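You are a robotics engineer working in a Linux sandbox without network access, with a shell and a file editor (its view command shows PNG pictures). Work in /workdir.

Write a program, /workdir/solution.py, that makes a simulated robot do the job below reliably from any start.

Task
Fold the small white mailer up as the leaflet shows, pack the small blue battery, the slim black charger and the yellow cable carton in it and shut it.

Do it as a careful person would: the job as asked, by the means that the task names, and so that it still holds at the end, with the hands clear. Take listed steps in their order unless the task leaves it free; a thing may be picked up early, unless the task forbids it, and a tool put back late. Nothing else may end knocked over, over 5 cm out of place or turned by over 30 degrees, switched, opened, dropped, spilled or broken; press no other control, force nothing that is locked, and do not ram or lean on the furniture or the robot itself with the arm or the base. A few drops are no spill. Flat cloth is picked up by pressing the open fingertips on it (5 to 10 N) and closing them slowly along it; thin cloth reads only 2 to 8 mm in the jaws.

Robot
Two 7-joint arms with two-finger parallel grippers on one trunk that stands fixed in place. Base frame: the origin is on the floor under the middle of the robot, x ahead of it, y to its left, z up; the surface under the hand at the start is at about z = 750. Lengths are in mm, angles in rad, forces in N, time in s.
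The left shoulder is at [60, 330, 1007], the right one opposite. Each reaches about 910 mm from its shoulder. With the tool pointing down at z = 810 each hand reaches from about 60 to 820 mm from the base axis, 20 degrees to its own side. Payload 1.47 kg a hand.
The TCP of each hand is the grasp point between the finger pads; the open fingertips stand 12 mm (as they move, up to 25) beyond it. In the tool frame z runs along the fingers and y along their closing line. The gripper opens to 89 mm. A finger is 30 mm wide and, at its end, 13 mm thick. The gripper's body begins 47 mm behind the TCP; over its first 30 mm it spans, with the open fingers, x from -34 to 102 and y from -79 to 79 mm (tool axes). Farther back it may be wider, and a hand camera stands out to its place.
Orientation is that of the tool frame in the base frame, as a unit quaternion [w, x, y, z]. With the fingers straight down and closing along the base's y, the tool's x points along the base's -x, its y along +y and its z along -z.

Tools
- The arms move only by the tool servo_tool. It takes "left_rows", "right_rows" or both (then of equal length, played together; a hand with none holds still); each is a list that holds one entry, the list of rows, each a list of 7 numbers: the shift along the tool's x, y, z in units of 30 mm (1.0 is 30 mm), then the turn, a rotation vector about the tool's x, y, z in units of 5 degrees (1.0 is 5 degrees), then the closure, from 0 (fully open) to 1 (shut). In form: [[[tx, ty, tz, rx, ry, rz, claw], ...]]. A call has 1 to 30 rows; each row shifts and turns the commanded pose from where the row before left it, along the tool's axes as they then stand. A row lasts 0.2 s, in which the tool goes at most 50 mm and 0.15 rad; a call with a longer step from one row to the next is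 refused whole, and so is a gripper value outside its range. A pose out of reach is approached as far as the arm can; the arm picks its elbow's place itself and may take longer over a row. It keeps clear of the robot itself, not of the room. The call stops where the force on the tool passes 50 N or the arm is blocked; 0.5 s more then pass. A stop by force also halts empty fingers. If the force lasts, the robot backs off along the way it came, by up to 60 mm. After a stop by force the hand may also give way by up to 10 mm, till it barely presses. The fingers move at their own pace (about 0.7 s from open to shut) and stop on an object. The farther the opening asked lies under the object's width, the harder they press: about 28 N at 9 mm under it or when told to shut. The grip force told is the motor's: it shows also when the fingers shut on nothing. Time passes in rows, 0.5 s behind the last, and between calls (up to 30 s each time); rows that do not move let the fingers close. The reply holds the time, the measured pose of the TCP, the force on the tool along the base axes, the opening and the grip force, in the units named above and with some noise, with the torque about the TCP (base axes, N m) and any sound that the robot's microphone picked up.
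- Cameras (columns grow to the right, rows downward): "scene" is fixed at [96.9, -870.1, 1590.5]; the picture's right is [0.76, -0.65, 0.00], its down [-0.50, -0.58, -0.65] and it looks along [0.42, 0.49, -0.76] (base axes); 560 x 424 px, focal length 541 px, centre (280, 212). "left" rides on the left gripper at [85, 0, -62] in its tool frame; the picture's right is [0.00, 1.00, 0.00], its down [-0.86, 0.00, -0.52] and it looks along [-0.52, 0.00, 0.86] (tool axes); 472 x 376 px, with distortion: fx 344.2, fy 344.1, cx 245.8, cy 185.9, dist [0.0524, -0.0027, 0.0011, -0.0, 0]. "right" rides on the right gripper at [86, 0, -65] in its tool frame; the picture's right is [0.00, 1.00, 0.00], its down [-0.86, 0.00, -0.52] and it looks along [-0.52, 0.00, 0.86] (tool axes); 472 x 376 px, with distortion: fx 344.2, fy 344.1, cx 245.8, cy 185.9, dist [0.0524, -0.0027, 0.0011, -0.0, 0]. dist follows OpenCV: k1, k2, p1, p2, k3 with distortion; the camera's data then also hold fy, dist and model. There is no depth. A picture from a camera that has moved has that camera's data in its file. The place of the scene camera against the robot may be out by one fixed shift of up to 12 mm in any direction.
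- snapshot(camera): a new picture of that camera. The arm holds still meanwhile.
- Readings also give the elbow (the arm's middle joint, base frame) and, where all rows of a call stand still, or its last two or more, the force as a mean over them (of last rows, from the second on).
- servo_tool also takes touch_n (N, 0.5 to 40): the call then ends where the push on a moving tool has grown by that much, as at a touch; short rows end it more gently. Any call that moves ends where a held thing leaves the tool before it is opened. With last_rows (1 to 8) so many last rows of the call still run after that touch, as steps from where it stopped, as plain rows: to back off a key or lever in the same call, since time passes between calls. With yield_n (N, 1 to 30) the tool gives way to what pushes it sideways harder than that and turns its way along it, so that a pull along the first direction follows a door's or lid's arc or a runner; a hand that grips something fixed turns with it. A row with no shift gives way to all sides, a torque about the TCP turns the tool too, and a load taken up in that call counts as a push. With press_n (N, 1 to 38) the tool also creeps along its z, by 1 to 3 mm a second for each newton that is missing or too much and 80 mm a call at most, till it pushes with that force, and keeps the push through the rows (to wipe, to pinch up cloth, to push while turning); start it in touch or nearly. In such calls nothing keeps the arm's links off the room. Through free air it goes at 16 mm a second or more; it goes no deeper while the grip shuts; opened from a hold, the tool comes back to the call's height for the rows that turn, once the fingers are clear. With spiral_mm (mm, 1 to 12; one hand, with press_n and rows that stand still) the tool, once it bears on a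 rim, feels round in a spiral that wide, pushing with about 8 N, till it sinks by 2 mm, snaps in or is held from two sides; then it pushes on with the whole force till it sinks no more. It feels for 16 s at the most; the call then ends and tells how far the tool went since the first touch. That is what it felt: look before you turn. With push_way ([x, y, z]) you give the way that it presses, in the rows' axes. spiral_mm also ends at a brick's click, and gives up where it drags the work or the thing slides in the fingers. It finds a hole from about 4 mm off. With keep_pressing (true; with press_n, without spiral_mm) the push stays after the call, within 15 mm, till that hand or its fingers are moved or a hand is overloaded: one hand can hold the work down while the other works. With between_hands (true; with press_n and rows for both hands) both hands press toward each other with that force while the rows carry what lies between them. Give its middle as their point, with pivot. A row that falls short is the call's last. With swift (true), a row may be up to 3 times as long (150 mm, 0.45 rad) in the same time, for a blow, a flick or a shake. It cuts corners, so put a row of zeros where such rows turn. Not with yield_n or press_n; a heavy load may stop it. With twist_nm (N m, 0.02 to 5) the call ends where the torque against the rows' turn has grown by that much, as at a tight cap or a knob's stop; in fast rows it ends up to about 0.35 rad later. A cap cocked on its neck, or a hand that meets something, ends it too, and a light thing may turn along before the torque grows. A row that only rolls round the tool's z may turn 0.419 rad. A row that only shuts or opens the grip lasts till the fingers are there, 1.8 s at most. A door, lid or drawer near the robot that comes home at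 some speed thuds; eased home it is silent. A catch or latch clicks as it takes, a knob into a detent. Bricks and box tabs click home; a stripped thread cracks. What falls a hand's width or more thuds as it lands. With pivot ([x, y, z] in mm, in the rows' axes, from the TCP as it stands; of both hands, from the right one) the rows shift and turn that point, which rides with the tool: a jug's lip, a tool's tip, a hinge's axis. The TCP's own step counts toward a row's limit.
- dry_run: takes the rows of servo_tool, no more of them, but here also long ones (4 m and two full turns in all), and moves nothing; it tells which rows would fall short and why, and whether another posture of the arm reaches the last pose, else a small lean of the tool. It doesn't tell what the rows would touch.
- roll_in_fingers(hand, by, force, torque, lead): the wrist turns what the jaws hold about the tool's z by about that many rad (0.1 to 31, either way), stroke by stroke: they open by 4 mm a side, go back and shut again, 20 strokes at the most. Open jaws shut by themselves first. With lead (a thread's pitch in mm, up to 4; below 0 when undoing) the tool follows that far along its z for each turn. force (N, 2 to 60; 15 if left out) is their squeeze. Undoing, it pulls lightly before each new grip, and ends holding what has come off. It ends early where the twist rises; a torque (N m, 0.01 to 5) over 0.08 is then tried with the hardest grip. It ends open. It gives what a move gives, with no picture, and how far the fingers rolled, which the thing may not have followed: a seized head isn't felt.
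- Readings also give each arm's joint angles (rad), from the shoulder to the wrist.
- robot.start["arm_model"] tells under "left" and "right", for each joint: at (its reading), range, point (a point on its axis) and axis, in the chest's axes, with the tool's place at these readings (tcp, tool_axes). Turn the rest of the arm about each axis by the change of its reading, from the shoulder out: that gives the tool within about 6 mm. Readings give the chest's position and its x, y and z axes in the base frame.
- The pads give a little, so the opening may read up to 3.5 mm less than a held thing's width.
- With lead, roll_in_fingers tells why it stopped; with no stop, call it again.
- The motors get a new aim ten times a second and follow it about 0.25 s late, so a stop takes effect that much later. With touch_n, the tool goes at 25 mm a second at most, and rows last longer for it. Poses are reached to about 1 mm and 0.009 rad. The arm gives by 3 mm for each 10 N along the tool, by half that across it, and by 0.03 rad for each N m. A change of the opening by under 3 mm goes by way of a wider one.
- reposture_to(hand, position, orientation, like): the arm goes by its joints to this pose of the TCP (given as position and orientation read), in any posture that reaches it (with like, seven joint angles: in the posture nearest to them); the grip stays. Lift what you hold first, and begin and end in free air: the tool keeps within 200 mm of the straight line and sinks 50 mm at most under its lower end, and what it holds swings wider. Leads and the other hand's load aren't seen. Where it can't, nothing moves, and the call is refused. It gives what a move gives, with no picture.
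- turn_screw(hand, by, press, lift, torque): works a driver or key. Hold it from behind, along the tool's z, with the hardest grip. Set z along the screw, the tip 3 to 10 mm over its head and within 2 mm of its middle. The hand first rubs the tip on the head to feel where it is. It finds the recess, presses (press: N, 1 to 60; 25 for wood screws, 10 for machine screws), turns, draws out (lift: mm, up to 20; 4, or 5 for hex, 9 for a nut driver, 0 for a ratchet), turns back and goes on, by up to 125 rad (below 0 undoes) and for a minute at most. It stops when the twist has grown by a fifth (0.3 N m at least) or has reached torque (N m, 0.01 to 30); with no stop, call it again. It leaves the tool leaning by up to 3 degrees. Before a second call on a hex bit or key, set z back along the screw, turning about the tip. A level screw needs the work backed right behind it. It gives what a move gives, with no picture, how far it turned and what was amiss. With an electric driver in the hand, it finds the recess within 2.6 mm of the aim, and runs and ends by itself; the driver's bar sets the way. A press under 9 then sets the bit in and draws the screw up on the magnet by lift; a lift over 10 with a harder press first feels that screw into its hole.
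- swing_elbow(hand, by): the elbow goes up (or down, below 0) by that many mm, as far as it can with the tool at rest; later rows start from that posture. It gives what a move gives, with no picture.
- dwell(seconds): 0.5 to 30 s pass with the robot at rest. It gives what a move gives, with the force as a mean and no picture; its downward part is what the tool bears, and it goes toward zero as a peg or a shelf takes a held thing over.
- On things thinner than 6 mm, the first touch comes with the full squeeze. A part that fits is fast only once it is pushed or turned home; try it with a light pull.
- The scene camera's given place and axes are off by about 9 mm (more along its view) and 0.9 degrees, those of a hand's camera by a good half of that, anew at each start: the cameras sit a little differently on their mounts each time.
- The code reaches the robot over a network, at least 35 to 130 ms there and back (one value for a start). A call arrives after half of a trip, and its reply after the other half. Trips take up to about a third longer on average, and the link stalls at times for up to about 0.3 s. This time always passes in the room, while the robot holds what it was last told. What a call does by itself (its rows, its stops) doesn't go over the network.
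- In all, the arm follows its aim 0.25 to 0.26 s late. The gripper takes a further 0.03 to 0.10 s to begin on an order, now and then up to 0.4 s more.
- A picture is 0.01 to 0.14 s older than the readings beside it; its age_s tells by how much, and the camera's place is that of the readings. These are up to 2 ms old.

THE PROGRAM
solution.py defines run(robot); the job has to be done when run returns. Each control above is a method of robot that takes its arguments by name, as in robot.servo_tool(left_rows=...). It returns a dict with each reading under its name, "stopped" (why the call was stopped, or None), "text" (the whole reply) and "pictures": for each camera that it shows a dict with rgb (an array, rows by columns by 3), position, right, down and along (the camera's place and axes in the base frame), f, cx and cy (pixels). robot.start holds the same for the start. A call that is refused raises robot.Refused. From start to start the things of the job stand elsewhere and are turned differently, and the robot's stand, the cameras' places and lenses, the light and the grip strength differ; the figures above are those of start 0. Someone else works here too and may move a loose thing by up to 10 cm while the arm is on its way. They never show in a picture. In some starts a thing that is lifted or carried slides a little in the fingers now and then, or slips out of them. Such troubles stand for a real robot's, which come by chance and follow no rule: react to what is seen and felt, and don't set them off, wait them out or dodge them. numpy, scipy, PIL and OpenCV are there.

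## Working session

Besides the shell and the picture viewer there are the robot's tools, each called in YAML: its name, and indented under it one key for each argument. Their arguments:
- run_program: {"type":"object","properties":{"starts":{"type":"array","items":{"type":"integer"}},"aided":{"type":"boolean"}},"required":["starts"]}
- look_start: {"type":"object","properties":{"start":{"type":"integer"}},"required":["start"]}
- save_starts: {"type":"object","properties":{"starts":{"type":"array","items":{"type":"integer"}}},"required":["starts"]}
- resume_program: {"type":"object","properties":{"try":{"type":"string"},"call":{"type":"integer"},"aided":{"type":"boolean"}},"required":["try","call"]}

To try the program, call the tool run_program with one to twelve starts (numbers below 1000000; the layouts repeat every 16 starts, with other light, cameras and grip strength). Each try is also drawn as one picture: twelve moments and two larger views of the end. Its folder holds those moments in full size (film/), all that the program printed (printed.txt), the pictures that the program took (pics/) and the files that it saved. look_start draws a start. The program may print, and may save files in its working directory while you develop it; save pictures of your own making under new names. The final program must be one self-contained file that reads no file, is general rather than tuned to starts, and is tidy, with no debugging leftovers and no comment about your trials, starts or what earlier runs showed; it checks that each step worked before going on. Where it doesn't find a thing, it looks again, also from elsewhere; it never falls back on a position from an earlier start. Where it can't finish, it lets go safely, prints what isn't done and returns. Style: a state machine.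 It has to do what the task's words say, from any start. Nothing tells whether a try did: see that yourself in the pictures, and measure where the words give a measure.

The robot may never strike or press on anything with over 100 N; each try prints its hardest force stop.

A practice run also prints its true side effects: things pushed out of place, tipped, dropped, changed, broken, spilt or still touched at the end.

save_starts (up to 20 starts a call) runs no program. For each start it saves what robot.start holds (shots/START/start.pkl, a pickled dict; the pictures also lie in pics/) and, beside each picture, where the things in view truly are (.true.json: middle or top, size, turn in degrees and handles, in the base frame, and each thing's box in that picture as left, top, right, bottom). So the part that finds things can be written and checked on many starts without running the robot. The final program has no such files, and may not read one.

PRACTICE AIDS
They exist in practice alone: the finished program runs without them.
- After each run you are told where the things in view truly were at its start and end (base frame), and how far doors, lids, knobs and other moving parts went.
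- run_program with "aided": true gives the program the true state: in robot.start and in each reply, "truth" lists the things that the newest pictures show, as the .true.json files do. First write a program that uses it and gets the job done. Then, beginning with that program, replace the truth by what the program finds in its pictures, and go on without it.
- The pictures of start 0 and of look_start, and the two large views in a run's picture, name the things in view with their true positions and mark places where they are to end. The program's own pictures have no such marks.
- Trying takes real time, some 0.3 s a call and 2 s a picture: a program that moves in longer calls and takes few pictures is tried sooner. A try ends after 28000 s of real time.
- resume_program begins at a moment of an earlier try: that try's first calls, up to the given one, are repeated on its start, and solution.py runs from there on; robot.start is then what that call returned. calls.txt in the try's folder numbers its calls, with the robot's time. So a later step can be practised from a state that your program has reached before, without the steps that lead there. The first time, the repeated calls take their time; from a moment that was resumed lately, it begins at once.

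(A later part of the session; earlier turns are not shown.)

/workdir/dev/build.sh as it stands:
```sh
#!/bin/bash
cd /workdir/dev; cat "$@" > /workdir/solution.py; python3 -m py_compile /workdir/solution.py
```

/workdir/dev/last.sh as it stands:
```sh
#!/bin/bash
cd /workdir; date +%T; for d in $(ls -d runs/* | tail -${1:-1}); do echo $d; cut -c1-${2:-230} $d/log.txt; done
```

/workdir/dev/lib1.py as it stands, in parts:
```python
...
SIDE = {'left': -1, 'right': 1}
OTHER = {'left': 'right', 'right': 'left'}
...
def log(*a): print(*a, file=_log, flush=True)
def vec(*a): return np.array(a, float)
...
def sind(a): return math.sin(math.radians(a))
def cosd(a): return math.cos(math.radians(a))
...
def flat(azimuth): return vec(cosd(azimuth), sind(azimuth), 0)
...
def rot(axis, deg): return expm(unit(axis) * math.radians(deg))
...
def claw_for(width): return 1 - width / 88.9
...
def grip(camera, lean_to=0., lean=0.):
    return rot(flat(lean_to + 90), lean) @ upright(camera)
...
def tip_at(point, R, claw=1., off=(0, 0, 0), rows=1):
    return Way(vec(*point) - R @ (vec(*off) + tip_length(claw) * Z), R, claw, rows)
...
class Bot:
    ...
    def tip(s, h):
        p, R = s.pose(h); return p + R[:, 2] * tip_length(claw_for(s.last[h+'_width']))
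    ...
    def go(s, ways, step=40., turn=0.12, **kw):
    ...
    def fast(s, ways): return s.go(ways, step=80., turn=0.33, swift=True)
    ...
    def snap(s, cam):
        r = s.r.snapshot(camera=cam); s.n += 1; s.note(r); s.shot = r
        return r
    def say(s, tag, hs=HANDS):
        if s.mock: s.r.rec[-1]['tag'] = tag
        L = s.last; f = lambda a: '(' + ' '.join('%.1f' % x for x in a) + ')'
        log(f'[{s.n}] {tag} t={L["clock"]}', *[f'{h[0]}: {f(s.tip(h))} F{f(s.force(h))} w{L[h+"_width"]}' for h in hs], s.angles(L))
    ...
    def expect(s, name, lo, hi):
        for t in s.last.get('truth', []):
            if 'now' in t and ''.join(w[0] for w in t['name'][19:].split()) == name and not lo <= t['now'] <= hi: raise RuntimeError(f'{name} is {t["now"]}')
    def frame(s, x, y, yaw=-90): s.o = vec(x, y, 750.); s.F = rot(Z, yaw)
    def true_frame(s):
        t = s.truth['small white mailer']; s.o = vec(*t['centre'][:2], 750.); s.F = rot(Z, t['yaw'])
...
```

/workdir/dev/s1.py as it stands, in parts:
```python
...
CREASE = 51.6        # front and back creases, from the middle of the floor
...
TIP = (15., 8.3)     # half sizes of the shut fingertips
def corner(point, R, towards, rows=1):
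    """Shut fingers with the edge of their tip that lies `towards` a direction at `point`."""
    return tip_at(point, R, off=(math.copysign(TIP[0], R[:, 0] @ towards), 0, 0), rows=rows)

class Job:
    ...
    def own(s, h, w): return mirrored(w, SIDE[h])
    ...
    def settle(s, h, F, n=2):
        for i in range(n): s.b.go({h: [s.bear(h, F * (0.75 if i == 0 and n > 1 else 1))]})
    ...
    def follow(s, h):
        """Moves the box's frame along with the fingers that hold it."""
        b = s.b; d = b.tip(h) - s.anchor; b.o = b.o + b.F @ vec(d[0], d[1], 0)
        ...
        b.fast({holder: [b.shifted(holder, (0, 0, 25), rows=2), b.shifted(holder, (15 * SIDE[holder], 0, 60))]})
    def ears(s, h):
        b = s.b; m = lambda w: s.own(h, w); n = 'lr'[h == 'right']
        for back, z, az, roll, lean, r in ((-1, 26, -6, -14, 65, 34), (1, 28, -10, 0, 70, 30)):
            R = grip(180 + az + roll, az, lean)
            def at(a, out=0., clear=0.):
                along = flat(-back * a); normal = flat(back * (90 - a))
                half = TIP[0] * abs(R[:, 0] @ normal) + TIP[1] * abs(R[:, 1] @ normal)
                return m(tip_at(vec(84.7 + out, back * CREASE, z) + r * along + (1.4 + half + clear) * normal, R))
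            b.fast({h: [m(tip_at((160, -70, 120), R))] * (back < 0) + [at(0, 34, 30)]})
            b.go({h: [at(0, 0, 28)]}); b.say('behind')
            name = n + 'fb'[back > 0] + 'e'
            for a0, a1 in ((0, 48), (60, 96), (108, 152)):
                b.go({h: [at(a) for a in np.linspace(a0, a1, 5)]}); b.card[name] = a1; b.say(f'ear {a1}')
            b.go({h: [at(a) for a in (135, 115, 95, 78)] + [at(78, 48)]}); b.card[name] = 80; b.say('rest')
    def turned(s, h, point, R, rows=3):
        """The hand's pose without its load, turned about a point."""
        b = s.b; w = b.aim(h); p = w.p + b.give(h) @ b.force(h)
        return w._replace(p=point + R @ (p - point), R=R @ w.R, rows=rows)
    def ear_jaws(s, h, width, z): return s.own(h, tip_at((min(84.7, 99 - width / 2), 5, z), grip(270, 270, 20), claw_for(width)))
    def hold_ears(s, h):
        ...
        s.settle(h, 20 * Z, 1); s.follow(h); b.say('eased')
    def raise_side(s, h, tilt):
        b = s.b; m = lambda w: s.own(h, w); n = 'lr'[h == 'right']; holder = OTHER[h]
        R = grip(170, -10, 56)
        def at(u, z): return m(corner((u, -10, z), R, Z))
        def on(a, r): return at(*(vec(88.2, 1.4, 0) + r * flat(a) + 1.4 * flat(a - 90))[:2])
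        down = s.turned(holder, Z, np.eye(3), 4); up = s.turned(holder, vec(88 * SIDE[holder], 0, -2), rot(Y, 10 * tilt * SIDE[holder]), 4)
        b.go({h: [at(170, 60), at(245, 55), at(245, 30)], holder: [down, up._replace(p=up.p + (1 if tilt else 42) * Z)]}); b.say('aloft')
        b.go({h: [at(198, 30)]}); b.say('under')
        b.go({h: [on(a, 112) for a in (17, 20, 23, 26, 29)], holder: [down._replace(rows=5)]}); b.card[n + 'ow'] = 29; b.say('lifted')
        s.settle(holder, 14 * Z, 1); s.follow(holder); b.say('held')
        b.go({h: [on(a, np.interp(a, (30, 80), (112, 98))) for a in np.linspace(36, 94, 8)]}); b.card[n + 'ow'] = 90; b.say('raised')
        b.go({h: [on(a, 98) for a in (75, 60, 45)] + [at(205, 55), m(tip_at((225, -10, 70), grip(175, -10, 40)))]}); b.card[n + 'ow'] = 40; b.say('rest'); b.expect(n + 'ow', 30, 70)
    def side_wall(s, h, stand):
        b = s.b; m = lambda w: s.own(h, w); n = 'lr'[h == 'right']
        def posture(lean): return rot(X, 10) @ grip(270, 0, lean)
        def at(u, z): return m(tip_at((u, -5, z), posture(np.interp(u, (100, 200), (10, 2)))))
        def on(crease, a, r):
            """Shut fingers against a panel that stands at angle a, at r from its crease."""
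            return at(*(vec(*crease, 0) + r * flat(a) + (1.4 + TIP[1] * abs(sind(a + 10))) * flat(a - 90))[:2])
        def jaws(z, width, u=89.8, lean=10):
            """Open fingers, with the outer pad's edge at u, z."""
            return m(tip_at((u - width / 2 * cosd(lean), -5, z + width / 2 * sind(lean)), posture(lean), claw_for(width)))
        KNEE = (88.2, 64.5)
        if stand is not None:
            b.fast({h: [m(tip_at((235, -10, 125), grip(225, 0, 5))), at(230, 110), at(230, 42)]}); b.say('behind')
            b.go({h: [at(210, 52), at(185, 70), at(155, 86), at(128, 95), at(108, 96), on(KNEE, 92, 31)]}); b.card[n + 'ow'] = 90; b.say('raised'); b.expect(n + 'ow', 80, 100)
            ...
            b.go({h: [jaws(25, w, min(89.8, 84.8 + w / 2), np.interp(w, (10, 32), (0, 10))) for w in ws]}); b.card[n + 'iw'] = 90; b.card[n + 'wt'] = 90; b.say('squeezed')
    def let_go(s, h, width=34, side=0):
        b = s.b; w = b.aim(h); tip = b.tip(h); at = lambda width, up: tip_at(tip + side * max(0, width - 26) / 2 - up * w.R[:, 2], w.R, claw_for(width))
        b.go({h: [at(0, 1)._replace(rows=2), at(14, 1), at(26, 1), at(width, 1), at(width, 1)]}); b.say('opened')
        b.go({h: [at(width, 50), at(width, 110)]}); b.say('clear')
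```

```bash
cd /workdir && cp dev/s1.py dev/s1_flow3.py && python3 - <<'E'
p='/workdir/dev/s1.py'; t=open(p).read()
a=t.index("    def ears(s, h):"); b_=t.index("    def turned(s, h")
t=t[:a]+'''    def ears(s, h, stand):
        b = s.b; m = lambda w: s.own(h, w); n = 'lr'[h == 'right']
        for back, z, az, roll, lean in ((-1, 26, -3, -14, 65), (1, 28, -10, 0, 70)):
            R = grip(180 + az + roll, az, lean)
            def at(a, out=0., clear=0.):
                along = flat(-back * a); normal = flat(back * (90 - a)); r = np.interp(a, (110, 160), (32, 22))
                half = TIP[0] * abs(R[:, 0] @ normal) + TIP[1] * abs(R[:, 1] @ normal)
                return m(tip_at(vec(84.7 + out, back * CREASE, z) + r * along + (1.4 + half + clear) * normal, R))
            b.fast({h: [m(tip_at((160, -70, 120), R))] * (back < 0) + [at(0, 34, 30)]})
            b.go({h: [at(0, 0, 28)]}); b.say('behind')
            name = n + 'fb'[back > 0] + 'e'
            for a0, a1 in ((0, 48), (60, 96), (108, 152), (158, 174)):
                b.go({h: [at(a) for a in np.linspace(a0, a1, 5)]}); b.card[name] = a1; b.say(f'ear {a1}')
            b.go({h: [at(a) for a in (155, 135, 115, 95, 85)] + [at(85, 48)]}); b.card[name] = 88; b.say('rest')
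        if stand:
            at = lambda u, v: m(tip_at((u, v, 105), R))
            b.go({h: [at(165, 40), at(160, 98), at(112, 92), at(112, 66), at(112, 50)._replace(rows=2)]}); b.card['bw'] = 92; b.say('stood')
            b.go({h: [at(112, 66), at(112, 80), at(170, 80)]}); b.card['bw'] = 87; b.say('rest')
'''+t[b_:]
a=t.index("    def ear_jaws(s"); b_=t.index("    def let_go(s")
t=t[:a]+'''    def raise_side(s, h, tilt):
        b = s.b; m = lambda w: s.own(h, w); n = 'lr'[h == 'right']; holder = OTHER[h]
        R = grip(170, -10, 56)
        def at(u, z): return m(corner((u, -18, z), R, Z))
        def on(a, r): return at(*(vec(88.2, 1.4, 0) + r * flat(a) + 1.4 * flat(a - 90))[:2])
        down = s.turned(holder, Z, np.eye(3), 4); up = s.turned(holder, vec(88 * SIDE[holder], 0, -2), rot(Y, 10 * tilt * SIDE[holder]), 4)
        b.go({h: [at(190, 70), at(245, 55), at(245, 30)], holder: [down, up._replace(p=up.p + (1 if tilt else 42) * Z)]}); b.say('aloft')
        b.go({h: [at(198, 30)]}); b.say('under')
        b.go({h: [on(a, 112) for a in (17, 20, 23, 26, 29)], holder: [down._replace(rows=5)]}); b.card[n + 'ow'] = 29; b.say('lifted')
        s.settle(holder, 14 * Z, 1); s.follow(holder); b.say('held')
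        b.go({h: [on(a, np.interp(a, (30, 80), (112, 106))) for a in np.linspace(36, 94, 8)]}); b.card[n + 'ow'] = 90; b.say('raised'); b.expect(n + 'ow', 80, 100)
    def roll_over(s, h):
        b = s.b; m = lambda w: s.own(h, w); n = 'lr'[h == 'right']
        def jaws(u, z, lean, width, rows=1):
            """The fingers with the edge of the inner pad at u, z."""
            return m(tip_at((u + width / 2 * cosd(lean), -28, z - width / 2 * sind(lean)), grip(90, 0, lean), claw_for(width), rows=rows))
        b.go({h: [jaws(86, 101, 50, 0)]}); b.say('turned')
        b.go({h: [jaws(76, 102, 48, 0), jaws(68, 100, 46, 0)] + [jaws(60, 95.5, 45, w) for w in (0, 12, 25, 38, 50, 50)]}); b.card[n + 'wt'] = 45; b.say('opened')
        for part, total in ((((55, 87.5, 37), (49, 77, 28), (45, 66.5, 20)), 180), (((42.5, 56, 14), (42, 45, 9)), 210)):
            b.go({h: [jaws(*a, 50, 2) for a in part]}); b.card.update({n + 'wt': min(90, total - 90), n + 'iw': max(0, total - 180)}); b.say('over')
        b.go({h: [jaws(90.5 - w, z, lean, w, 2) for w, z, lean in ((41, 36, 5), (32, 29, 2), (22, 25, 0))]}); b.card[n + 'iw'] = 75; b.say('over')
        for ws in ((15, 15), (8, 0, 0, 0)):
            b.go({h: [jaws(min(90 - w, 84.8 - w / 2), 24, 0, w) for w in ws]}); b.card[n + 'iw'] = 90; b.say('squeezed')
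        s.anchor = vec(84.8 * SIDE[h], b.tip(h)[1], 0)
'''+t[b_:]
open(p,'w').write(t)
E
cat > dev/r1.py <<'E'
def run(robot):
    j = Job(robot); b = j.b; W, H = 'right', 'left'
    try:
        b.frame(393, -61); b.card.update(fw=90, bw=83)
        if b.mock: b.fast({W: [j.jaws(W, 0, 8)], H: [tip_at((-250, -5, 60), grip(180, 180, 25))]})
        else: b.true_frame()
        j.anchor = vec(b.tip(W)[0], -CREASE, 0); b.say('start')
        w = j.turned(W, vec(0, -CREASE, 1.4), rot(X, 4), 2); b.go({W: [w]}); j.settle(W, 14 * Z, 1); j.anchor = vec(*b.tip(W)[:2], 0); b.say('leaned')
        j.ears(H, True); j.raise_side(H, True); j.roll_over(H); j.let_go(H, 34, X); b.snap(H)
    except (RuntimeError, AssertionError) as e: log('ABORT', e)
E
dev/build.sh lib1.py s1.py r1.py && python3 dev/mock.py | cut -c1-200
```

```text
1 start t4     r:tf/cam-11 r:tf/arm1
2  t5    
3 leaned t6    
4  t8  lj7=-157   
5 behind t9  lj7=-156   
6 ear 48 t11  lj7=-154   
7 ear 96 t12  lj7=-151   
8 ear 152 t14  lj7=-149   
9 ear 174 t16  lj7=-150   
10 rest t18  lj7=-151   
11  t19  lj7=-159   
12 behind t19  lj7=-158   
13 ear 48 t21  lj7=-164   
14 ear 96 t23  lj7=-164   
15 ear 152 t24  lj7=-164   
16 ear 174 t26  lj7=-163    l:bw/back4
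17 rest t28  lj7=-166   
18 stood t30  lj7=-162    l:llw/back-7 l:llw/pad-5
19 rest t32  lj7=-151    l:llw/back-2 l:llw/pad3
20 aloft t34  lj7=-163   
21 under t35  lj7=-162    l:liw/pad2
22 lifted t37  lj7=-161    l:liw/back-8 l:liw/pad-6
23 held t38    
24 raised t40  lj7=-153    l:liw/pad-5 l:liw/back1
25 turned t43     l:liw/pad-6 l:liw/back-4
26 opened t45 hh50    l:liw/back-7 l:liw/pad-6 l:lwt/pad0 l:low/pad1 l:llw/cam2 l:liw/heel4
27 over t47 hh12    l:llw/cam-12 l:liw/pad0 l:low/pad2 l:l/cam3 l:lfe/pad5
28 over t48 hh4    l:llw/cam-13 l:l/cam-13 l:llw/arm-6 l:l/arm-3 l:liw/pad1 l:tf/cam1
29 over t50 hh3    l:llw/cam-13 l:l/cam-13 l:llw/arm-7 l:l/arm-7 l:low/pad-2 l:low/back-1
30 squeezed t51 hh3    l:llw/cam-12 l:l/cam-12 l:llw/arm-7 l:l/arm-4 l:liw/pad-0 l:low/back0
31 squeezed t52 hh3    l:llw/cam-13 l:l/cam-10 l:llw/arm-7 l:liw/back-5 l:liw/pad-5 l:low/back-5
32 opened t54 hh3    l:llw/cam-13 l:l/cam-12 l:llw/arm-7 l:l/arm-6 l:liw/back-5 l:liw/pad-5
33 clear t56 hh4    l:l/cam-14 l:llw/cam-13 l:tf/cam-9 l:l/arm-6 l:tf/arm-1 l:llw/arm1
```

```bash
cd /workdir && python3 - <<'E'
p='/workdir/dev/s1.py'; t=open(p).read()
t=t.replace("grip(90, 0, lean), claw_for(width), rows=rows))","rot(X, np.interp(lean, (25, 50), (14, 6))) @ grip(90, 0, lean), claw_for(width), rows=rows))")
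open(p,'w').write(t)
E
dev/build.sh lib1.py s1.py r1.py && Q='[25,26,27,28,29,30,31]' python3 dev/mock.py 25 | cut -c1-200; cat /tmp/scan2.py
```

```text
25 {'left': [55, -6, -28, 155, 101, 40, -137]}
25 {'left': [55, -6, -28, 155, 100, 39, -129]}
25 {'left': [56, -7, -27, 154, 99, 39, -121]}
25 {'left': [56, -7, -27, 154, 98, 38, -113]}
25 {'left': [56, -7, -27, 154, 97, 38, -106]}
25 {'left': [56, -7, -27, 154, 96, 37, -98]}
25 {'left': [56, -7, -27, 154, 95, 37, -90]}
25 {'left': [56, -8, -27, 154, 94, 37, -82]}
25 {'left': [57, -8, -27, 154, 93, 36, -74]}
25 {'left': [57, -8, -27, 153, 91, 36, -67]}
25 {'left': [57, -8, -27, 153, 90, 36, -59]}
25 {'left': [57, -8, -26, 153, 89, 36, -51]}
26 {'left': [58, -8, -24, 152, 89, 32, -49]}
26 {'left': [60, -7, -23, 151, 90, 29, -47]}
26 {'left': [61, -6, -22, 150, 91, 28, -47]}
26 {'left': [60, -5, -22, 151, 92, 28, -48]}
26 {'left': [60, -5, -22, 151, 92, 29, -50]}
26 {'left': [60, -4, -23, 151, 93, 29, -51]}
26 {'left': [59, -4, -23, 151, 94, 30, -53]}
26 {'left': [59, -4, -23, 151, 94, 30, -53]}
27 {'left': [61, -4, -21, 151, 93, 24, -50]}
27 {'left': [63, -3, -19, 150, 91, 19, -45]}
27 {'left': [64, -2, -17, 150, 86, 13, -39]}
27 {'left': [66, -1, -15, 150, 78, 8, -28]}
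27 {'left': [66, -1, -14, 151, 62, 5, -12]}
27 {'left': [65, 0, -14, 153, 36, 4, 13]}
28 {'left': [63, 0, -15, 153, 15, 5, 31]}
28 {'left': [63, 1, -16, 152, 0, 7, 45]}
28 {'left': [63, 2, -17, 150, -8, 10, 53]}
28 {'left': [64, 4, -18, 149, -13, 12, 58]}
29 {'left': [65, 4, -18, 147, -16, 14, 62]}
29 {'left': [66, 5, -18, 146, -19, 17, 64]}
29 {'left': [66, 6, -19, 145, -20, 18, 66]}
29 {'left': [67, 6, -19, 145, -21, 20, 67]}
29 {'left': [67, 7, -19, 144, -22, 21, 68]}
29 {'left': [67, 7, -19, 144, -23, 22, 69]}
30 {'left': [67, 7, -19, 145, -23, 21, 69]}
30 {'left': [67, 7, -19, 145, -23, 21, 69]}
31 {'left': [67, 6, -20, 145, -23, 21, 69]}
31 {'left': [67, 7, -20, 145, -23, 21, 69]}
31 {'left': [67, 7, -20, 145, -23, 21, 69]}
31 {'left': [67, 7, -20, 145, -23, 21, 69]}
25 turned t43     l:liw/pad-6 l:liw/back-4
26 opened t45 hh50    l:liw/back-7 l:liw/pad-6 l:lwt/pad-1 l:low/pad-1 l:liw/heel4 l:lfe/pad4
27 over t47 hh11    lj56=36,3 l:liw/pad-2 l:low/pad2 l:llw/cam3 l:lfe/pad5 l:fw/pad5
28 over t48 hh-6    lj56=-13,12 l:liw/pad-2 l:fw/pad1 l:tf/cam1 l:low/pad1 l:l/cam2 l:low/back3
29 over t50 hh-8    l:liw/pad-2 l:fw/pad-2 l:low/pad-2 l:low/back-2 l:lwt/pad-1 l:lwt/back-1
30 squeezed t51 hh-3    l:fw/pad-2 l:liw/pad-1 l:low/back0 l:low/pad0 l:lwt/back0 l:lwt/pad0
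31 squeezed t52 hh-1    l:liw/back-5 l:liw/pad-5 l:low/back-5 l:low/pad-5 l:lwt/back-5 l:lwt/pad-4
32 opened t54 hh-5    l:liw/back-5 l:liw/pad-5 l:low/back-5 l:low/pad-5 l:lwt/back-5 l:lwt/pad-5
33 clear t56 hh-5    l:fw/pad-3 l:fw/back4
import sys; sys.path.insert(0,'/workdir/dev')
from geo import *
import itertools
def flat(a): return V(cosd(a),sind(a),0)
res=[]
for az,lean,roll,z,r in itertools.product((-20,-10,0),(62,67,72),(-18,-9,0),(22,26,30),(30,38)):
    R=hold(180+az+roll,az,lean); worst=(99,)
    for a in (0,45,90,120,150):
        along=flat(-a); normal=flat(90-a); half=15*abs(R[:,0]@normal)+8.3*abs(R[:,1]@normal)
        pose=at(V(84.7,51.6,z)+r*along+(1.4+half)*normal,R)
        n=[x for x in near(pose,dict(fw=90,bw=92,rbe=a,rfe=76),15) if not (x[1]=='rbe' and x[2][:3] in('pad','bac'))]
        if n: worst=min(worst,n[0]+(a,))
    res.append((worst,az,lean,roll,z,r))
res.sort(key=lambda x:-x[0][0])
for x in res[:12]: print(x)
```

```bash
cd /workdir && python3 - <<'E'
p='/workdir/dev/s1.py'; t=open(p).read()
a=t.index("    def roll_over(s"); b_=t.index("    def let_go(s")
t=t[:a]+'''    def roll_over(s, h):
        b = s.b; m = lambda w: s.own(h, w); n = 'lr'[h == 'right']
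        def jaws(u, z, lean, width, rows=1, camera=None):
            """The fingers with the edge of the inner pad at u, z."""
            R = grip(camera or np.interp(lean, (8, 24), (270, 252)), 0, lean)
            return m(tip_at(vec(u, -12, z) - R[:, 1] * width / 2 * np.sign(-R[0, 1]), R, claw_for(width), rows=rows))
        b.go({h: [jaws(97, 99, 30, 0, 1, 175), jaws(99, 99, 12, 0, 1, 200), jaws(97, 99, 12, 0, 1, 255)]}); b.say('turned')
        b.go({h: [jaws(84, 99, 16, 0), jaws(72, 96, 21, 0), jaws(62, 89, 24, 0)] + [jaws(57, 83, 24, w) for w in (0, 12, 25, 38, 48, 48)]}); b.card[n + 'wt'] = 60; b.say('opened')
        for part, total in ((((51, 75, 23), (48, 66.5, 19)), 180), (((45, 56, 13), (43, 45, 8)), 210)):
            b.go({h: [jaws(*a, 48, 2) for a in part]}); b.card.update({n + 'wt': min(90, total - 90), n + 'iw': max(0, total - 180)}); b.say('over')
        b.go({h: [jaws(90.5 - w, z, lean, w, 2) for w, z, lean in ((40, 36, 5), (31, 29, 2), (22, 25, 0))]}); b.card[n + 'iw'] = 75; b.say('over')
        for ws in ((15, 15), (8, 0, 0, 0)):
            b.go({h: [jaws(min(90 - w, 84.8 - w / 2), 24, 0, w) for w in ws]}); b.card[n + 'iw'] = 90; b.say('squeezed')
        s.anchor = vec(84.8 * SIDE[h], b.tip(h)[1], 0)
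'''+t[b_:]
open(p,'w').write(t)
E
dev/build.sh lib1.py s1.py r1.py && Q='[25,26,27,28]' python3 dev/mock.py 25 | cut -c1-200
```

```text
25 {'left': [56, -7, -26, 153, 92, 33, -133]}
25 {'left': [57, -8, -24, 151, 79, 29, -120]}
25 {'left': [56, -8, -22, 150, 63, 28, -105]}
25 {'left': [55, -7, -20, 147, 48, 30, -91]}
25 {'left': [54, -7, -19, 146, 40, 30, -88]}
25 {'left': [54, -6, -18, 145, 33, 31, -86]}
25 {'left': [54, -6, -17, 144, 26, 32, -84]}
25 {'left': [54, -5, -16, 142, 20, 34, -83]}
25 {'left': [54, -4, -15, 141, 14, 37, -82]}
25 {'left': [54, -4, -15, 141, 14, 37, -89]}
25 {'left': [54, -4, -16, 141, 14, 37, -96]}
25 {'left': [55, -4, -16, 140, 14, 37, -103]}
25 {'left': [55, -4, -16, 140, 14, 37, -109]}
25 {'left': [55, -4, -16, 140, 14, 37, -116]}
25 {'left': [55, -4, -17, 140, 14, 37, -123]}
25 {'left': [56, -4, -17, 140, 14, 37, -130]}
25 {'left': [56, -4, -17, 140, 14, 37, -137]}
26 {'left': [57, -4, -17, 141, 17, 35, -142]}
26 {'left': [57, -3, -18, 141, 21, 34, -148]}
26 {'left': [58, -3, -18, 142, 26, 32, -149]}
26 {'left': [58, -3, -18, 142, 31, 31, -151]}
26 {'left': [59, -1, -18, 142, 40, 29, -155]}
26 {'left': [59, 1, -18, 141, 41, 28, -156]}
26 {'left': [59, 0, -18, 142, 41, 28, -157]}
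26 {'left': [59, -1, -18, 143, 42, 27, -157]}
26 {'left': [59, -1, -18, 144, 43, 27, -158]}
26 {'left': [59, -1, -18, 145, 43, 26, -159]}
26 {'left': [59, -1, -18, 145, 43, 26, -159]}
27 {'left': [59, 0, -18, 145, 43, 26, -160]}
27 {'left': [59, 1, -18, 144, 43, 26, -160]}
27 {'left': [59, 2, -18, 143, 40, 26, -158]}
27 {'left': [60, 3, -18, 142, 36, 26, -157]}
28 {'left': [60, 4, -18, 141, 30, 27, -154]}
28 {'left': [61, 6, -18, 139, 25, 28, -152]}
28 {'left': [62, 8, -18, 138, 21, 29, -151]}
28 {'left': [62, 9, -19, 136, 17, 31, -150]}
25 turned t44 hh15    l:liw/pad-5 l:liw/back-3 l:liw/heel1 l:tf/knuckle2
26 opened t47 hh30 lj7=-159    l:liw/back-8 l:liw/pad-6 l:lwt/pad0 l:low/pad3 l:liw/heel3
27 over t48 hh32 lj7=-160    l:liw/pad-1 l:low/pad-0 l:lwt/pad2 l:lfe/pad3 l:low/back4 l:lwt/back5
28 over t49 hh13 lj7=-154    l:liw/pad-0 l:low/pad0 l:low/back2 l:lfe/pad3 l:lbe/pad4 l:lfe/back4
29 over t51 hh13 lj7=-148    l:low/pad-1 l:low/back-1 l:liw/pad-1 l:lwt/back-1 l:lwt/pad-1 l:lfe/pad0
30 squeezed t52 hh18 lj7=-142    l:liw/pad-0 l:low/back0 l:low/pad0 l:lwt/back0 l:lwt/pad0 l:liw/back1
31 squeezed t54 hh19 lj7=-142    l:liw/back-5 l:liw/pad-5 l:low/back-5 l:low/pad-5 l:lwt/back-5 l:lwt/pad-3
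32 opened t55 hh17 lj7=-142    l:liw/back-5 l:liw/pad-5 l:low/back-5 l:low/pad-5 l:lwt/back-5 l:lwt/pad-4
33 clear t57 hh6   
```

resume_program:
  try: "049_start8"
  call: 66
  aided: true

```text
start 8: the program ran to its end; ended at 167 s after 43 calls; force stops 0; side effects: spares mailer front is still touched; picture: runs/052_start8/film.png
truly, at the start (base frame, mm): small white mailer middle [484.0, 35.0, 751.0], turned -89.0 degrees; small blue battery middle [651.0, 280.0, 759.0], turned -34.0 degrees; small white mailer inside top [488.0, 35.0, 753.0], turned -89.0 degrees; slim black charger middle [575.0, -246.0, 758.0], turned 107.0 degrees; yellow cable carton middle [587.0, -321.0, 758.0], turned -111.0 degrees; small white mailer left front ear middle [401.0, 141.0, 751.0], turned to -0.0 degrees (shut 90.0, open 0.0); small white mailer left outer wall middle [482.0, 155.0, 751.0], turned to -0.0 degrees (shut 90.0, open 0.0); small white mailer left wall top middle [482.0, 190.0, 751.0], turned to -0.0 degrees (shut 90.0, open 0.0); small white mailer left inner wall middle [481.0, 224.0, 751.0], turned to 0.0 degrees (shut 90.0, open 0.0); small white mailer front wall middle [401.0, 34.0, 751.0], turned to 0.0 degrees (shut 90.0, open 0.0); small white mailer left back ear middle [564.0, 143.0, 751.0], turned to 0.0 degrees (shut 90.0, open 0.0); small white mailer right inner wall middle [486.0, -154.0, 751.0], turned to 0.0 degrees (shut 90.0, open 0.0); small white mailer right wall top middle [485.0, -120.0, 751.0], turned to -0.0 degrees (shut 90.0, open 0.0); small white mailer back wall middle [567.0, 36.0, 751.0], turned to -0.0 degrees (shut 90.0, open 0.0); small white mailer right front ear middle [403.0, -74.0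, 751.0], turned to -0.0 degrees (shut 90.0, open 0.0); small white mailer right outer wall middle [485.0, -85.0, 751.0], turned to -0.0 degrees (shut 90.0, open 0.0)
truly, at the end (base frame, mm): small white mailer middle [393.0, -67.0, 752.0], turned -90.0 degrees; small blue battery middle [651.0, 280.0, 759.0], turned -34.0 degrees; small white mailer inside top [397.0, -67.0, 753.0], turned -90.0 degrees; slim black charger middle [575.0, -246.0, 758.0], turned 107.0 degrees; yellow cable carton middle [587.0, -321.0, 758.0], turned -111.0 degrees; small white mailer front wall middle [339.0, -67.0, 783.0], turned to 85.6 degrees (shut 90.0, open 0.0); small white mailer right front ear middle [335.0, -174.0, 781.0], turned to -10.9 degrees (shut 90.0, open 0.0); small white mailer left inner wall middle [392.0, 34.0, 822.0], turned to 67.5 degrees (shut 90.0, open 0.0); small white mailer right outer wall middle [393.0, -187.0, 752.0], turned to 0.7 degrees (shut 90.0, open 0.0); small white mailer left lid wing middle [479.0, 33.0, 859.0], turned to 13.1 degrees (shut 90.0, open 0.0); small white mailer left wall top middle [392.0, 61.0, 805.0], turned to 34.0 degrees (shut 90.0, open 0.0); small white mailer right wall top middle [393.0, -222.0, 752.0], turned to 1.2 degrees (shut 90.0, open 0.0); small white mailer left front ear middle [361.0, 19.0, 784.0], turned to 87.6 degrees (shut 90.0, open 0.0); small white mailer back wall middle [455.0, -67.0, 781.0], turned to 69.5 degrees (shut 90.0, open 0.0); small white mailer right back ear middle [459.0, -174.0, 778.0], turned to -12.6 degrees (shut 90.0, open 0.0); small white mailer left outer wall middle [392.0, 41.0, 777.0], turned to 51.4 degrees (shut 90.0, open 0.0)
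truly, parts that move: small white mailer left front ear turns from 90 (shut) to 0 (open) degrees: -0 at the start, -11 to 171.9 on the way, 87.6 at the end; small white mailer left outer wall turns from 90 (shut) to 0 (open) degrees: -0 at the start, -1.2 to 90.4 on the way, 51.4 at the end; small white mailer left wall top turns from 90 (shut) to 0 (open) degrees: -0 at the start, -1.1 to 67.7 on the way, 34 at the end; small white mailer left inner wall turns from 90 (shut) to 0 (open) degrees: 0 at the start, 0 to 122.5 on the way, 67.5 at the end; small white mailer front wall turns from 90 (shut) to 0 (open) degrees: 0 at the start, 0 to 90 on the way, 85.6 at the end; small white mailer left back ear turns from 90 (shut) to 0 (open) degrees: 0 at the start, -39.5 to 142.5 on the way, 73.6 at the end; small white mailer right inner wall turns from 90 (shut) to 0 (open) degrees: 0 at the start, 0 to 1.7 on the way, 1.3 at the end; small white mailer right wall top turns from 90 (shut) to 0 (open) degrees: -0 at the start, -0 to 1.2 on the way, 1.2 at the end
```

```bash
cd /workdir && dev/last.sh 1 260
```

```text
12:41:16
runs/052_start8
[0] start t=100.8 l: (-250.8 -5.9 59.9) F(-0.3 0.4 0.5) w0.0 r: (50.6 -51.1 8.5) F(-0.9 1.0 12.6) w2.8 fw=89 rfe=-11 liw=1 bw=84 rbe=-17 lwt=-1 l=1 lfe=-11 M=[0. 0. 2.] y-90 t0
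[2] leaned t=103.0 l: (-250.8 -6.0 60.0) F(0.4 0.1 0.0) w0.0 r: (50.1 -51.5 8.3) F(2.7 -5.0 20.9) w2.8 fw=86 rfe=-11 liw=1 bw=83 rbe=-17 lwt=-1 l=1 lfe=-11 M=[0. 0. 2.] y-90 t0
   swing left [  70.  392. 1296.]
   ELBOW [62.2, 446.6, 1280.6]
   swing left [  58.  404. 1297.]
   ELBOW [52.4, 451.6, 1279.0]
   swing left [  50.  409. 1295.]
   ELBOW [46.3, 444.9, 1282.7]
   swing left [  38.  395. 1297.]
   swing left [  40.  377. 1299.]
[13] behind t=114.5 l: (-117.7 -95.2 24.7) F(0.6 -0.8 0.1) w0.0 r: (50.0 -51.2 7.8) F(-0.5 -1.4 15.6) w2.8 lfe=-11 fw=86 rfe=-11 lwt=-1 bw=83 rbe=-17 M=[0. 0. 2.] y-90 t0
[14] ear 48 t=116.1 l: (-113.7 -37.0 26.9) F(-1.1 -1.5 0.6) w0.0 r: (50.0 -50.9 7.6) F(0.5 -1.2 16.0) w3.2 lfe=50 fw=86 rfe=-11 lwt=-1 lbe=-17 bw=83 rbe=-17 M=[0. 1. 2.] y-90 t0
[15] ear 96 t=117.7 l: (-89.5 -17.7 28.3) F(-1.0 -0.4 0.7) w0.0 r: (50.1 -50.9 7.5) F(-0.3 -1.5 18.7) w3.2 lfe=96 fw=86 rfe=-11 lwt=-1 lbe=-17 bw=83 rbe=-17 M=[0. 1. 2.] y-90 t0
[16] ear 152 t=119.3 l: (-67.7 -30.2 26.3) F(-0.9 1.7 -1.2) w0.0 r: (50.2 -51.1 7.5) F(0.3 -1.1 16.1) w2.9 lfe=147 fw=86 rfe=-11 lwt=-1 lbe=-17 bw=83 rbe=-17 M=[0. 0. 2.] y-90 t0
[17] ear 174 t=120.9 l: (-64.0 -35.6 27.4) F(-1.3 1.9 -0.3) w0.0 r: (50.2 -51.3 7.5) F(0.5 -1.5 16.0) w3.0 lfe=172 fw=86 rfe=-11 lwt=-1 lbe=-17 bw=83 rbe=-17 M=[-1.  0.  2.] y-89 t0
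[18] rest t=123.1 l: (-144.0 -21.4 28.0) F(-0.2 -0.1 -0.1) w0.0 r: (50.2 -51.2 7.4) F(1.1 -1.5 17.8) w3.0 lwt=-1 fw=86 rfe=-11 lfe=88 lbe=-17 bw=83 rbe=-17 M=[-1.  0.  2.] y-89 t0
[20] behind t=124.9 l: (-116.9 90.9 28.6) F(-0.4 -0.3 0.9) w0.0 r: (50.1 -51.2 7.3) F(1.1 -1.7 17.8) w3.0 lbe=-17 fw=86 rfe=-11 lwt=-1 bw=83 rbe=-17 lfe=88 M=[0. 0. 2.] y-89 t0
[21] ear 48 t=126.5 l: (-117.7 38.3 28.3) F(-4.3 7.1 2.3) w0.0 r: (50.2 -52.5 7.6) F(1.9 -1.3 14.3) w3.0 lbe=27 fw=86 rfe=-11 low=-1 lwt=1 lfe=88 bw=97 rbe=-17 M=[-1. -2.  2.] y-88 t0
[22] ear 96 t=128.3 l: (-87.3 17.0 25.4) F(-0.2 1.5 0.3) w0.0 r: (53.7 -52.7 5.9) F(5.7 -4.9 18.1) w2.8 lbe=92 fw=86 lfe=88 lwt=1 rfe=-11 row=1 bw=92 rbe=-17 M=[ 4. -1.  2.] y-90 t0
[23] ear 152 t=129.9 l: (-68.6 28.6 25.9) F(-1.4 -0.6 0.6) w0.0 r: (53.5 -52.5 5.9) F(5.9 -4.7 19.5) w3.0 lbe=131 fw=86 rfe=-11 lfe=88 lwt=1 row=1 bw=80 rbe=-17 M=[ 4. -1.  2.] y-90 t0
[24] ear 174 t=131.5 l: (-62.8 38.1 27.3) F(-1.0 0.0 0.5) w0.0 r: (53.3 -52.3 5.9) F(6.2 -3.4 19.0) w3.0 lbe=142 fw=86 rfe=-11 lfe=88 lwt=1 row=1 bw=70 l=1 M=[ 4. -0.  2.] y-90 t0
[25] rest t=133.6 l: (-143.1 18.1 26.5) F(-1.0 0.7 -0.2) w0.0 r: (53.0 -52.2 5.9) F(7.4 -3.8 20.0) w3.0 lwt=1 fw=86 rfe=-11 lbe=74 row=1 lfe=88 bw=70 rbe=-17 M=[ 4. -0.  2.] y-90 t0
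[26] stood t=136.2 l: (-113.0 50.7 104.8) F(-2.2 0.5 0.2) w0.0 r: (53.3 -50.9 5.5) F(6.7 -1.0 16.6) w3.0 fw=86 rfe=-11 llw=44 row=1 lbe=74 lwt=1 lfe=88 bw=73 rbe=-17 M=[6. 3. 1.] y-92 t0
[27] rest t=137.6 l: (-166.6 78.0 104.6) F(-0.7 -0.7 -0.3) w0.0 r: (52.6 -51.6 5.5) F(4.9 -0.2 15.3) w3.0 fw=86 rfe=-11 row=1 llw=13 bw=66 lbe=74 rbe=-14 lwt=1 lfe=88 M=[4. 1. 2.] y-91 t0
[28] aloft t=140.6 l: (-253.1 -19.0 18.6) F(-0.1 -0.4 -0.1) w0.0 r: (55.9 -51.0 16.5) F(0.3 -0.5 0.2) w2.6 fw=86 rfe=-11 row=6 bw=70 lwt=1 rbe=-13 lfe=88 riw=2 M=[ 6.  1. 21.] y-90 t9
[29] under t=141.6 l: (-206.5 -17.9 17.8) F(-0.5 0.6 0.4) w0.0 r: (55.9 -50.9 16.5) F(-0.5 -0.7 0.6) w2.6 fw=86 rfe=-11 lwt=1 row=6 bw=71 rbe=-13 lfe=88 riw=2 lbe=74 M=[ 6.  1. 21.] y-90 t9
[30] lifted t=143.4 l: (-195.7 -17.1 42.6) F(-0.2 -0.4 -0.8) w0.0 r: (54.2 -50.7 10.5) F(0.1 -0.4 1.7) w2.6 liw=7 fw=83 rfe=-11 lwt=8 row=1 low=21 bw=71 rbe=-13 lfe=88 lbe=74 riw=1 M=[4. 1. 4.] y-90 t3
[31] held t=144.4 l: (-201.8 -14.5 42.5) F(0.7 -0.5 -0.5) w0.0 r: (50.1 -51.5 5.7) F(-0.6 0.6 0.9) w3.4 liw=6 fw=86 rfe=-11 lwt=7 row=1 low=22 bw=71 rbe=-13 lfe=88 lbe=74 riw=1 M=[1. 1. 2.] y-90 t0
[32] raised t=146.6 l: (-92.1 -18.2 96.1) F(-0.2 1.2 -0.3) w0.0 r: (50.7 -51.6 5.6) F(2.3 -1.7 4.8) w2.6 liw=6 fw=86 lwt=6 rfe=-11 lfe=89 low=88 row=1 lbe=89 llw=13 bw=71 rbe=-13 M=[1. 1. 1.] y-90 t0
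[33] turned t=150.7 l: (-97.5 -12.0 96.6) F(-0.6 -1.0 0.0) w0.0 r: (50.6 -51.5 5.6) F(0.8 -0.7 5.2) w2.6 liw=4 fw=86 rfe=-11 lwt=5 low=90 row=1 lfe=89 llw=13 lbe=89 bw=71 rbe=-13 M=[1. 1. 2.] y-90 t0
[34] opened t=153.5 l: (-78.3 -19.5 74.0) F(-0.2 0.0 2.5) w48.3 r: (50.8 -51.2 5.5) F(0.8 0.8 6.2) w2.6 lwt=51 liw=13 fw=86 rfe=-11 lfe=89 low=90 lbe=91 row=1 llw=13 bw=71 rbe=-13 M=[1. 1. 1.] y-90 t0
[35] over t=155.1 l: (-70.2 -16.6 59.5) F(-1.5 -0.2 3.1) w48.5 r: (50.8 -51.2 5.5) F(0.9 -0.1 2.9) w2.6 lwt=64 liw=30 lfe=90 low=90 fw=86 rfe=-11 lbe=96 row=1 llw=13 bw=71 rbe=-13 M=[1. 1. 1.] y-90 t0
[36] over t=156.4 l: (-65.8 -13.1 41.6) F(0.9 -0.0 2.1) w47.9 r: (50.8 -51.2 5.4) F(-0.3 0.0 2.7) w2.6 lwt=68 liw=55 low=90 lfe=90 fw=86 rfe=-11 lbe=96 row=1 bw=71 llw=13 rbe=-13 M=[1. 1. 2.] y-90 t0
   ODD 37 ['stopped in row 6 (left hand): the held thing left the tool; the commanded pose is now the measured one'] 
[37] slip t=158.8 l: (-78.5 -12.2 26.4) F(1.6 0.5 -0.2) w22.9 r: (49.9 -51.5 5.3) F(-2.2 0.3 -0.2) w2.6 liw=102 lwt=58 low=89 lfe=89 fw=86 lbe=89 rfe=-11 row=1 bw=70 llw=13 rbe=-13 M=[0. 1. 2.] y-90 t0
[38] over t=159.6 l: (-78.2 -11.3 26.0) F(2.0 0.7 2.1) w22.5 r: (50.6 -50.9 5.3) F(-1.7 -2.2 6.1) w2.6 liw=104 lwt=57 low=89 lfe=89 fw=86 lbe=89 rfe=-11 row=1 bw=70 llw=13 rbe=-13 M=[1. 1. 2.] y-90 t0
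[39] squeezed t=161.1 l: (-80.4 -11.0 25.7) F(3.1 -2.0 2.2) w18.4 r: (50.3 -50.6 5.2) F(-4.0 -1.7 3.1) w2.6 liw=111 lwt=56 low=90 lfe=89 fw=86 lbe=89 rfe=-11 row=1 bw=70 llw=13 rbe=-13 M=[0. 2. 1.] y-90 t0
[40] squeezed t=163.1 l: (-84.1 -10.8 24.6) F(1.5 -0.7 2.4) w9.5 r: (50.5 -50.3 5.2) F(-2.5 0.3 2.6) w2.6 liw=122 lwt=56 low=90 lfe=90 fw=86 lbe=90 rfe=-11 row=1 bw=70 llw=13 rbe=-13 M=[1. 2. 1.] y-90 t0
[41] opened t=165.3 l: (-79.6 -10.5 24.4) F(1.4 0.7 0.3) w34.5 r: (51.2 -50.3 5.1) F(-1.2 -0.8 3.5) w3.1 liw=111 low=89 lwt=46 lfe=89 fw=86 lbe=89 rfe=-11 row=1 bw=69 llw=13 rbe=-13 M=[1. 2. 1.] y-90 t0
[42] clear t=166.8 l: (-81.1 -9.4 134.3) F(-0.7 0.4 0.0) w34.5 r: (51.5 -50.6 5.2) F(0.2 0.3 4.9) w2.6 fw=86 rfe=-11 liw=68 row=1 llw=13 lwt=34 lfe=88 bw=70 rbe=-13 lbe=74 low=51 M=[2. 2. 2.] y-90 t0
```

```bash
cd /workdir
python3 - <<'E'
p='/workdir/dev/s1.py'; t=open(p).read()
t=t.replace("(1, 28, -10, 0, 70)):","(1, 26, -10, 0, 69)):")
t=t.replace("r = np.interp(a, (110, 160), (32, 22))","r = 33 if back > 0 else np.interp(a, (110, 160), (32, 24))")
t=t.replace("return m(tip_at(vec(84.7 + out, back * CREASE, z) + r * along","return m(tip_at(vec(84.7 + out, back * CREASE + max(0, back) * np.interp(a, (110, 150, 174), (0, 7, 12)), z) + r * along")
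t=t.replace("[at(165, 40), at(160, 98), at(112, 92), at(112, 66), at(112, 50)._replace(rows=2)]","[at(165, 40), at(160, 125), at(112, 125), at(112, 95), at(112, 75), at(112, 55)._replace(rows=2)]")
t=t.replace("[at(112, 66), at(112, 80), at(170, 80)]","[at(112, 68)._replace(rows=2), at(112, 90), at(170, 90)]")
open(p,'w').write(t)
E
dev/build.sh lib1.py s1.py r1.py && python3 dev/mock.py 12 | cut -c1-200 | head -12
```

```text
12 behind t19  lj7=-158   
13 ear 48 t21  lj7=-163   
14 ear 96 t23  lj7=-164   
15 ear 152 t24  lj7=-164   
16 ear 174 t26  lj7=-161    l:bw/back-6 l:bw/pad-4 l:llw/body-2 l:bw/heel-1 l:bw/link3
17 rest t28  lj7=-165    l:llw/body4
18 stood t31  lj7=-162    l:llw/back-6 l:llw/pad-6
19 rest t32  lj7=-151    l:llw/back-6 l:llw/pad-1
20 aloft t35  lj7=-163   
21 under t36  lj7=-162    l:liw/pad2
22 lifted t37  lj7=-161    l:liw/back-8 l:liw/pad-6
23 held t38    
```

resume_program:
  try: "049_start8"
  call: 66
  aided: true

```text
start 8: the program ran to its end; ended at 166 s after 42 calls; force stops 0; side effects: spares mailer front is still touched; picture: runs/053_start8/film.png
truly, at the start (base frame, mm): small white mailer middle [484.0, 35.0, 751.0], turned -89.0 degrees; small blue battery middle [651.0, 280.0, 759.0], turned -34.0 degrees; small white mailer inside top [488.0, 35.0, 753.0], turned -89.0 degrees; slim black charger middle [575.0, -246.0, 758.0], turned 107.0 degrees; yellow cable carton middle [587.0, -321.0, 758.0], turned -111.0 degrees; small white mailer left front ear middle [401.0, 141.0, 751.0], turned to -0.0 degrees (shut 90.0, open 0.0); small white mailer left outer wall middle [482.0, 155.0, 751.0], turned to -0.0 degrees (shut 90.0, open 0.0); small white mailer left wall top middle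 [482.0, 190.0, 751.0], turned to -0.0 degrees (shut 90.0, open 0.0); small white mailer left inner wall middle [481.0, 224.0, 751.0], turned to 0.0 degrees (shut 90.0, open 0.0); small white mailer front wall middle [401.0, 34.0, 751.0], turned to 0.0 degrees (shut 90.0, open 0.0); small white mailer left back ear middle [564.0, 143.0, 751.0], turned to 0.0 degrees (shut 90.0, open 0.0); small white mailer right inner wall middle [486.0, -154.0, 751.0], turned to 0.0 degrees (shut 90.0, open 0.0); small white mailer right wall top middle [485.0, -120.0, 751.0], turned to -0.0 degrees (shut 90.0, open 0.0); small white mailer back wall middle [567.0, 36.0, 751.0], turned to -0.0 degrees (shut 90.0, open 0.0); small white mailer right front ear middle [403.0, -74.0, 751.0], turned to -0.0 degrees (shut 90.0, open 0.0); small white mailer right outer wall middle [485.0, -85.0, 751.0], turned to -0.0 degrees (shut 90.0, open 0.0)
truly, at the end (base frame, mm): small white mailer middle [391.0, -63.0, 752.0], turned -90.0 degrees; small blue battery middle [651.0, 280.0, 759.0], turned -34.0 degrees; small white mailer inside top [395.0, -63.0, 753.0], turned -90.0 degrees; slim black charger middle [575.0, -246.0, 758.0], turned 107.0 degrees; yellow cable carton middle [587.0, -321.0, 758.0], turned -111.0 degrees; small white mailer front wall middle [337.0, -64.0, 783.0], turned to 85.8 degrees (shut 90.0, open 0.0); small white mailer right front ear middle [334.0, -171.0, 781.0], turned to -10.9 degrees (shut 90.0, open 0.0); small white mailer left lid wing middle [451.0, 37.0, 864.0], turned to 1.4 degrees (shut 90.0, open 0.0); small white mailer right outer wall middle [392.0, -183.0, 752.0], turned to 0.7 degrees (shut 90.0, open 0.0); small white mailer left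 wall top middle [390.0, 22.0, 815.0], turned to 75.5 degrees (shut 90.0, open 0.0); small white mailer tuck flap middle [458.0, -63.0, 941.0], turned to 1.1 degrees (shut 90.0, open 0.0); small white mailer lid middle [452.0, -63.0, 864.0], turned to 1.1 degrees (shut 90.0, open 0.0); small white mailer right wall top middle [392.0, -218.0, 752.0], turned to 1.1 degrees (shut 90.0, open 0.0); small white mailer back wall middle [445.0, -63.0, 783.0], turned to 84.5 degrees (shut 90.0, open 0.0); small white mailer left inner wall middle [390.0, 18.0, 786.0], turned to 103.7 degrees (shut 90.0, open 0.0); small white mailer left outer wall middle [390.0, 25.0, 783.0], turned to 89.7 degrees (shut 90.0, open 0.0)
truly, parts that move: small white mailer left front ear turns from 90 (shut) to 0 (open) degrees: -0 at the start, -10.9 to 172 on the way, 89.4 at the end; small white mailer left outer wall turns from 90 (shut) to 0 (open) degrees: -0 at the start, -0.9 to 90.4 on the way, 89.7 at the end; small white mailer left wall top turns from 90 (shut) to 0 (open) degrees: -0 at the start, -0.7 to 93.6 on the way, 75.5 at the end; small white mailer left inner wall turns from 90 (shut) to 0 (open) degrees: 0 at the start, 0 to 109.7 on the way, 103.7 at the end; small white mailer front wall turns from 90 (shut) to 0 (open) degrees: 0 at the start, 0 to 89.3 on the way, 85.8 at the end; small white mailer left back ear turns from 90 (shut) to 0 (open) degrees: 0 at the start, -16.9 to 172 on the way, 89.4 at the end; small white mailer right inner wall turns from 90 (shut) to 0 (open) degrees: 0 at the start, 0 to 1.2 on the way, 1.1 at the end; small white mailer right wall top turns from 90 (shut) to 0 (open) degrees: -0 at the start, -0 to 1.7 on the way, 1.1 at the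 end
```

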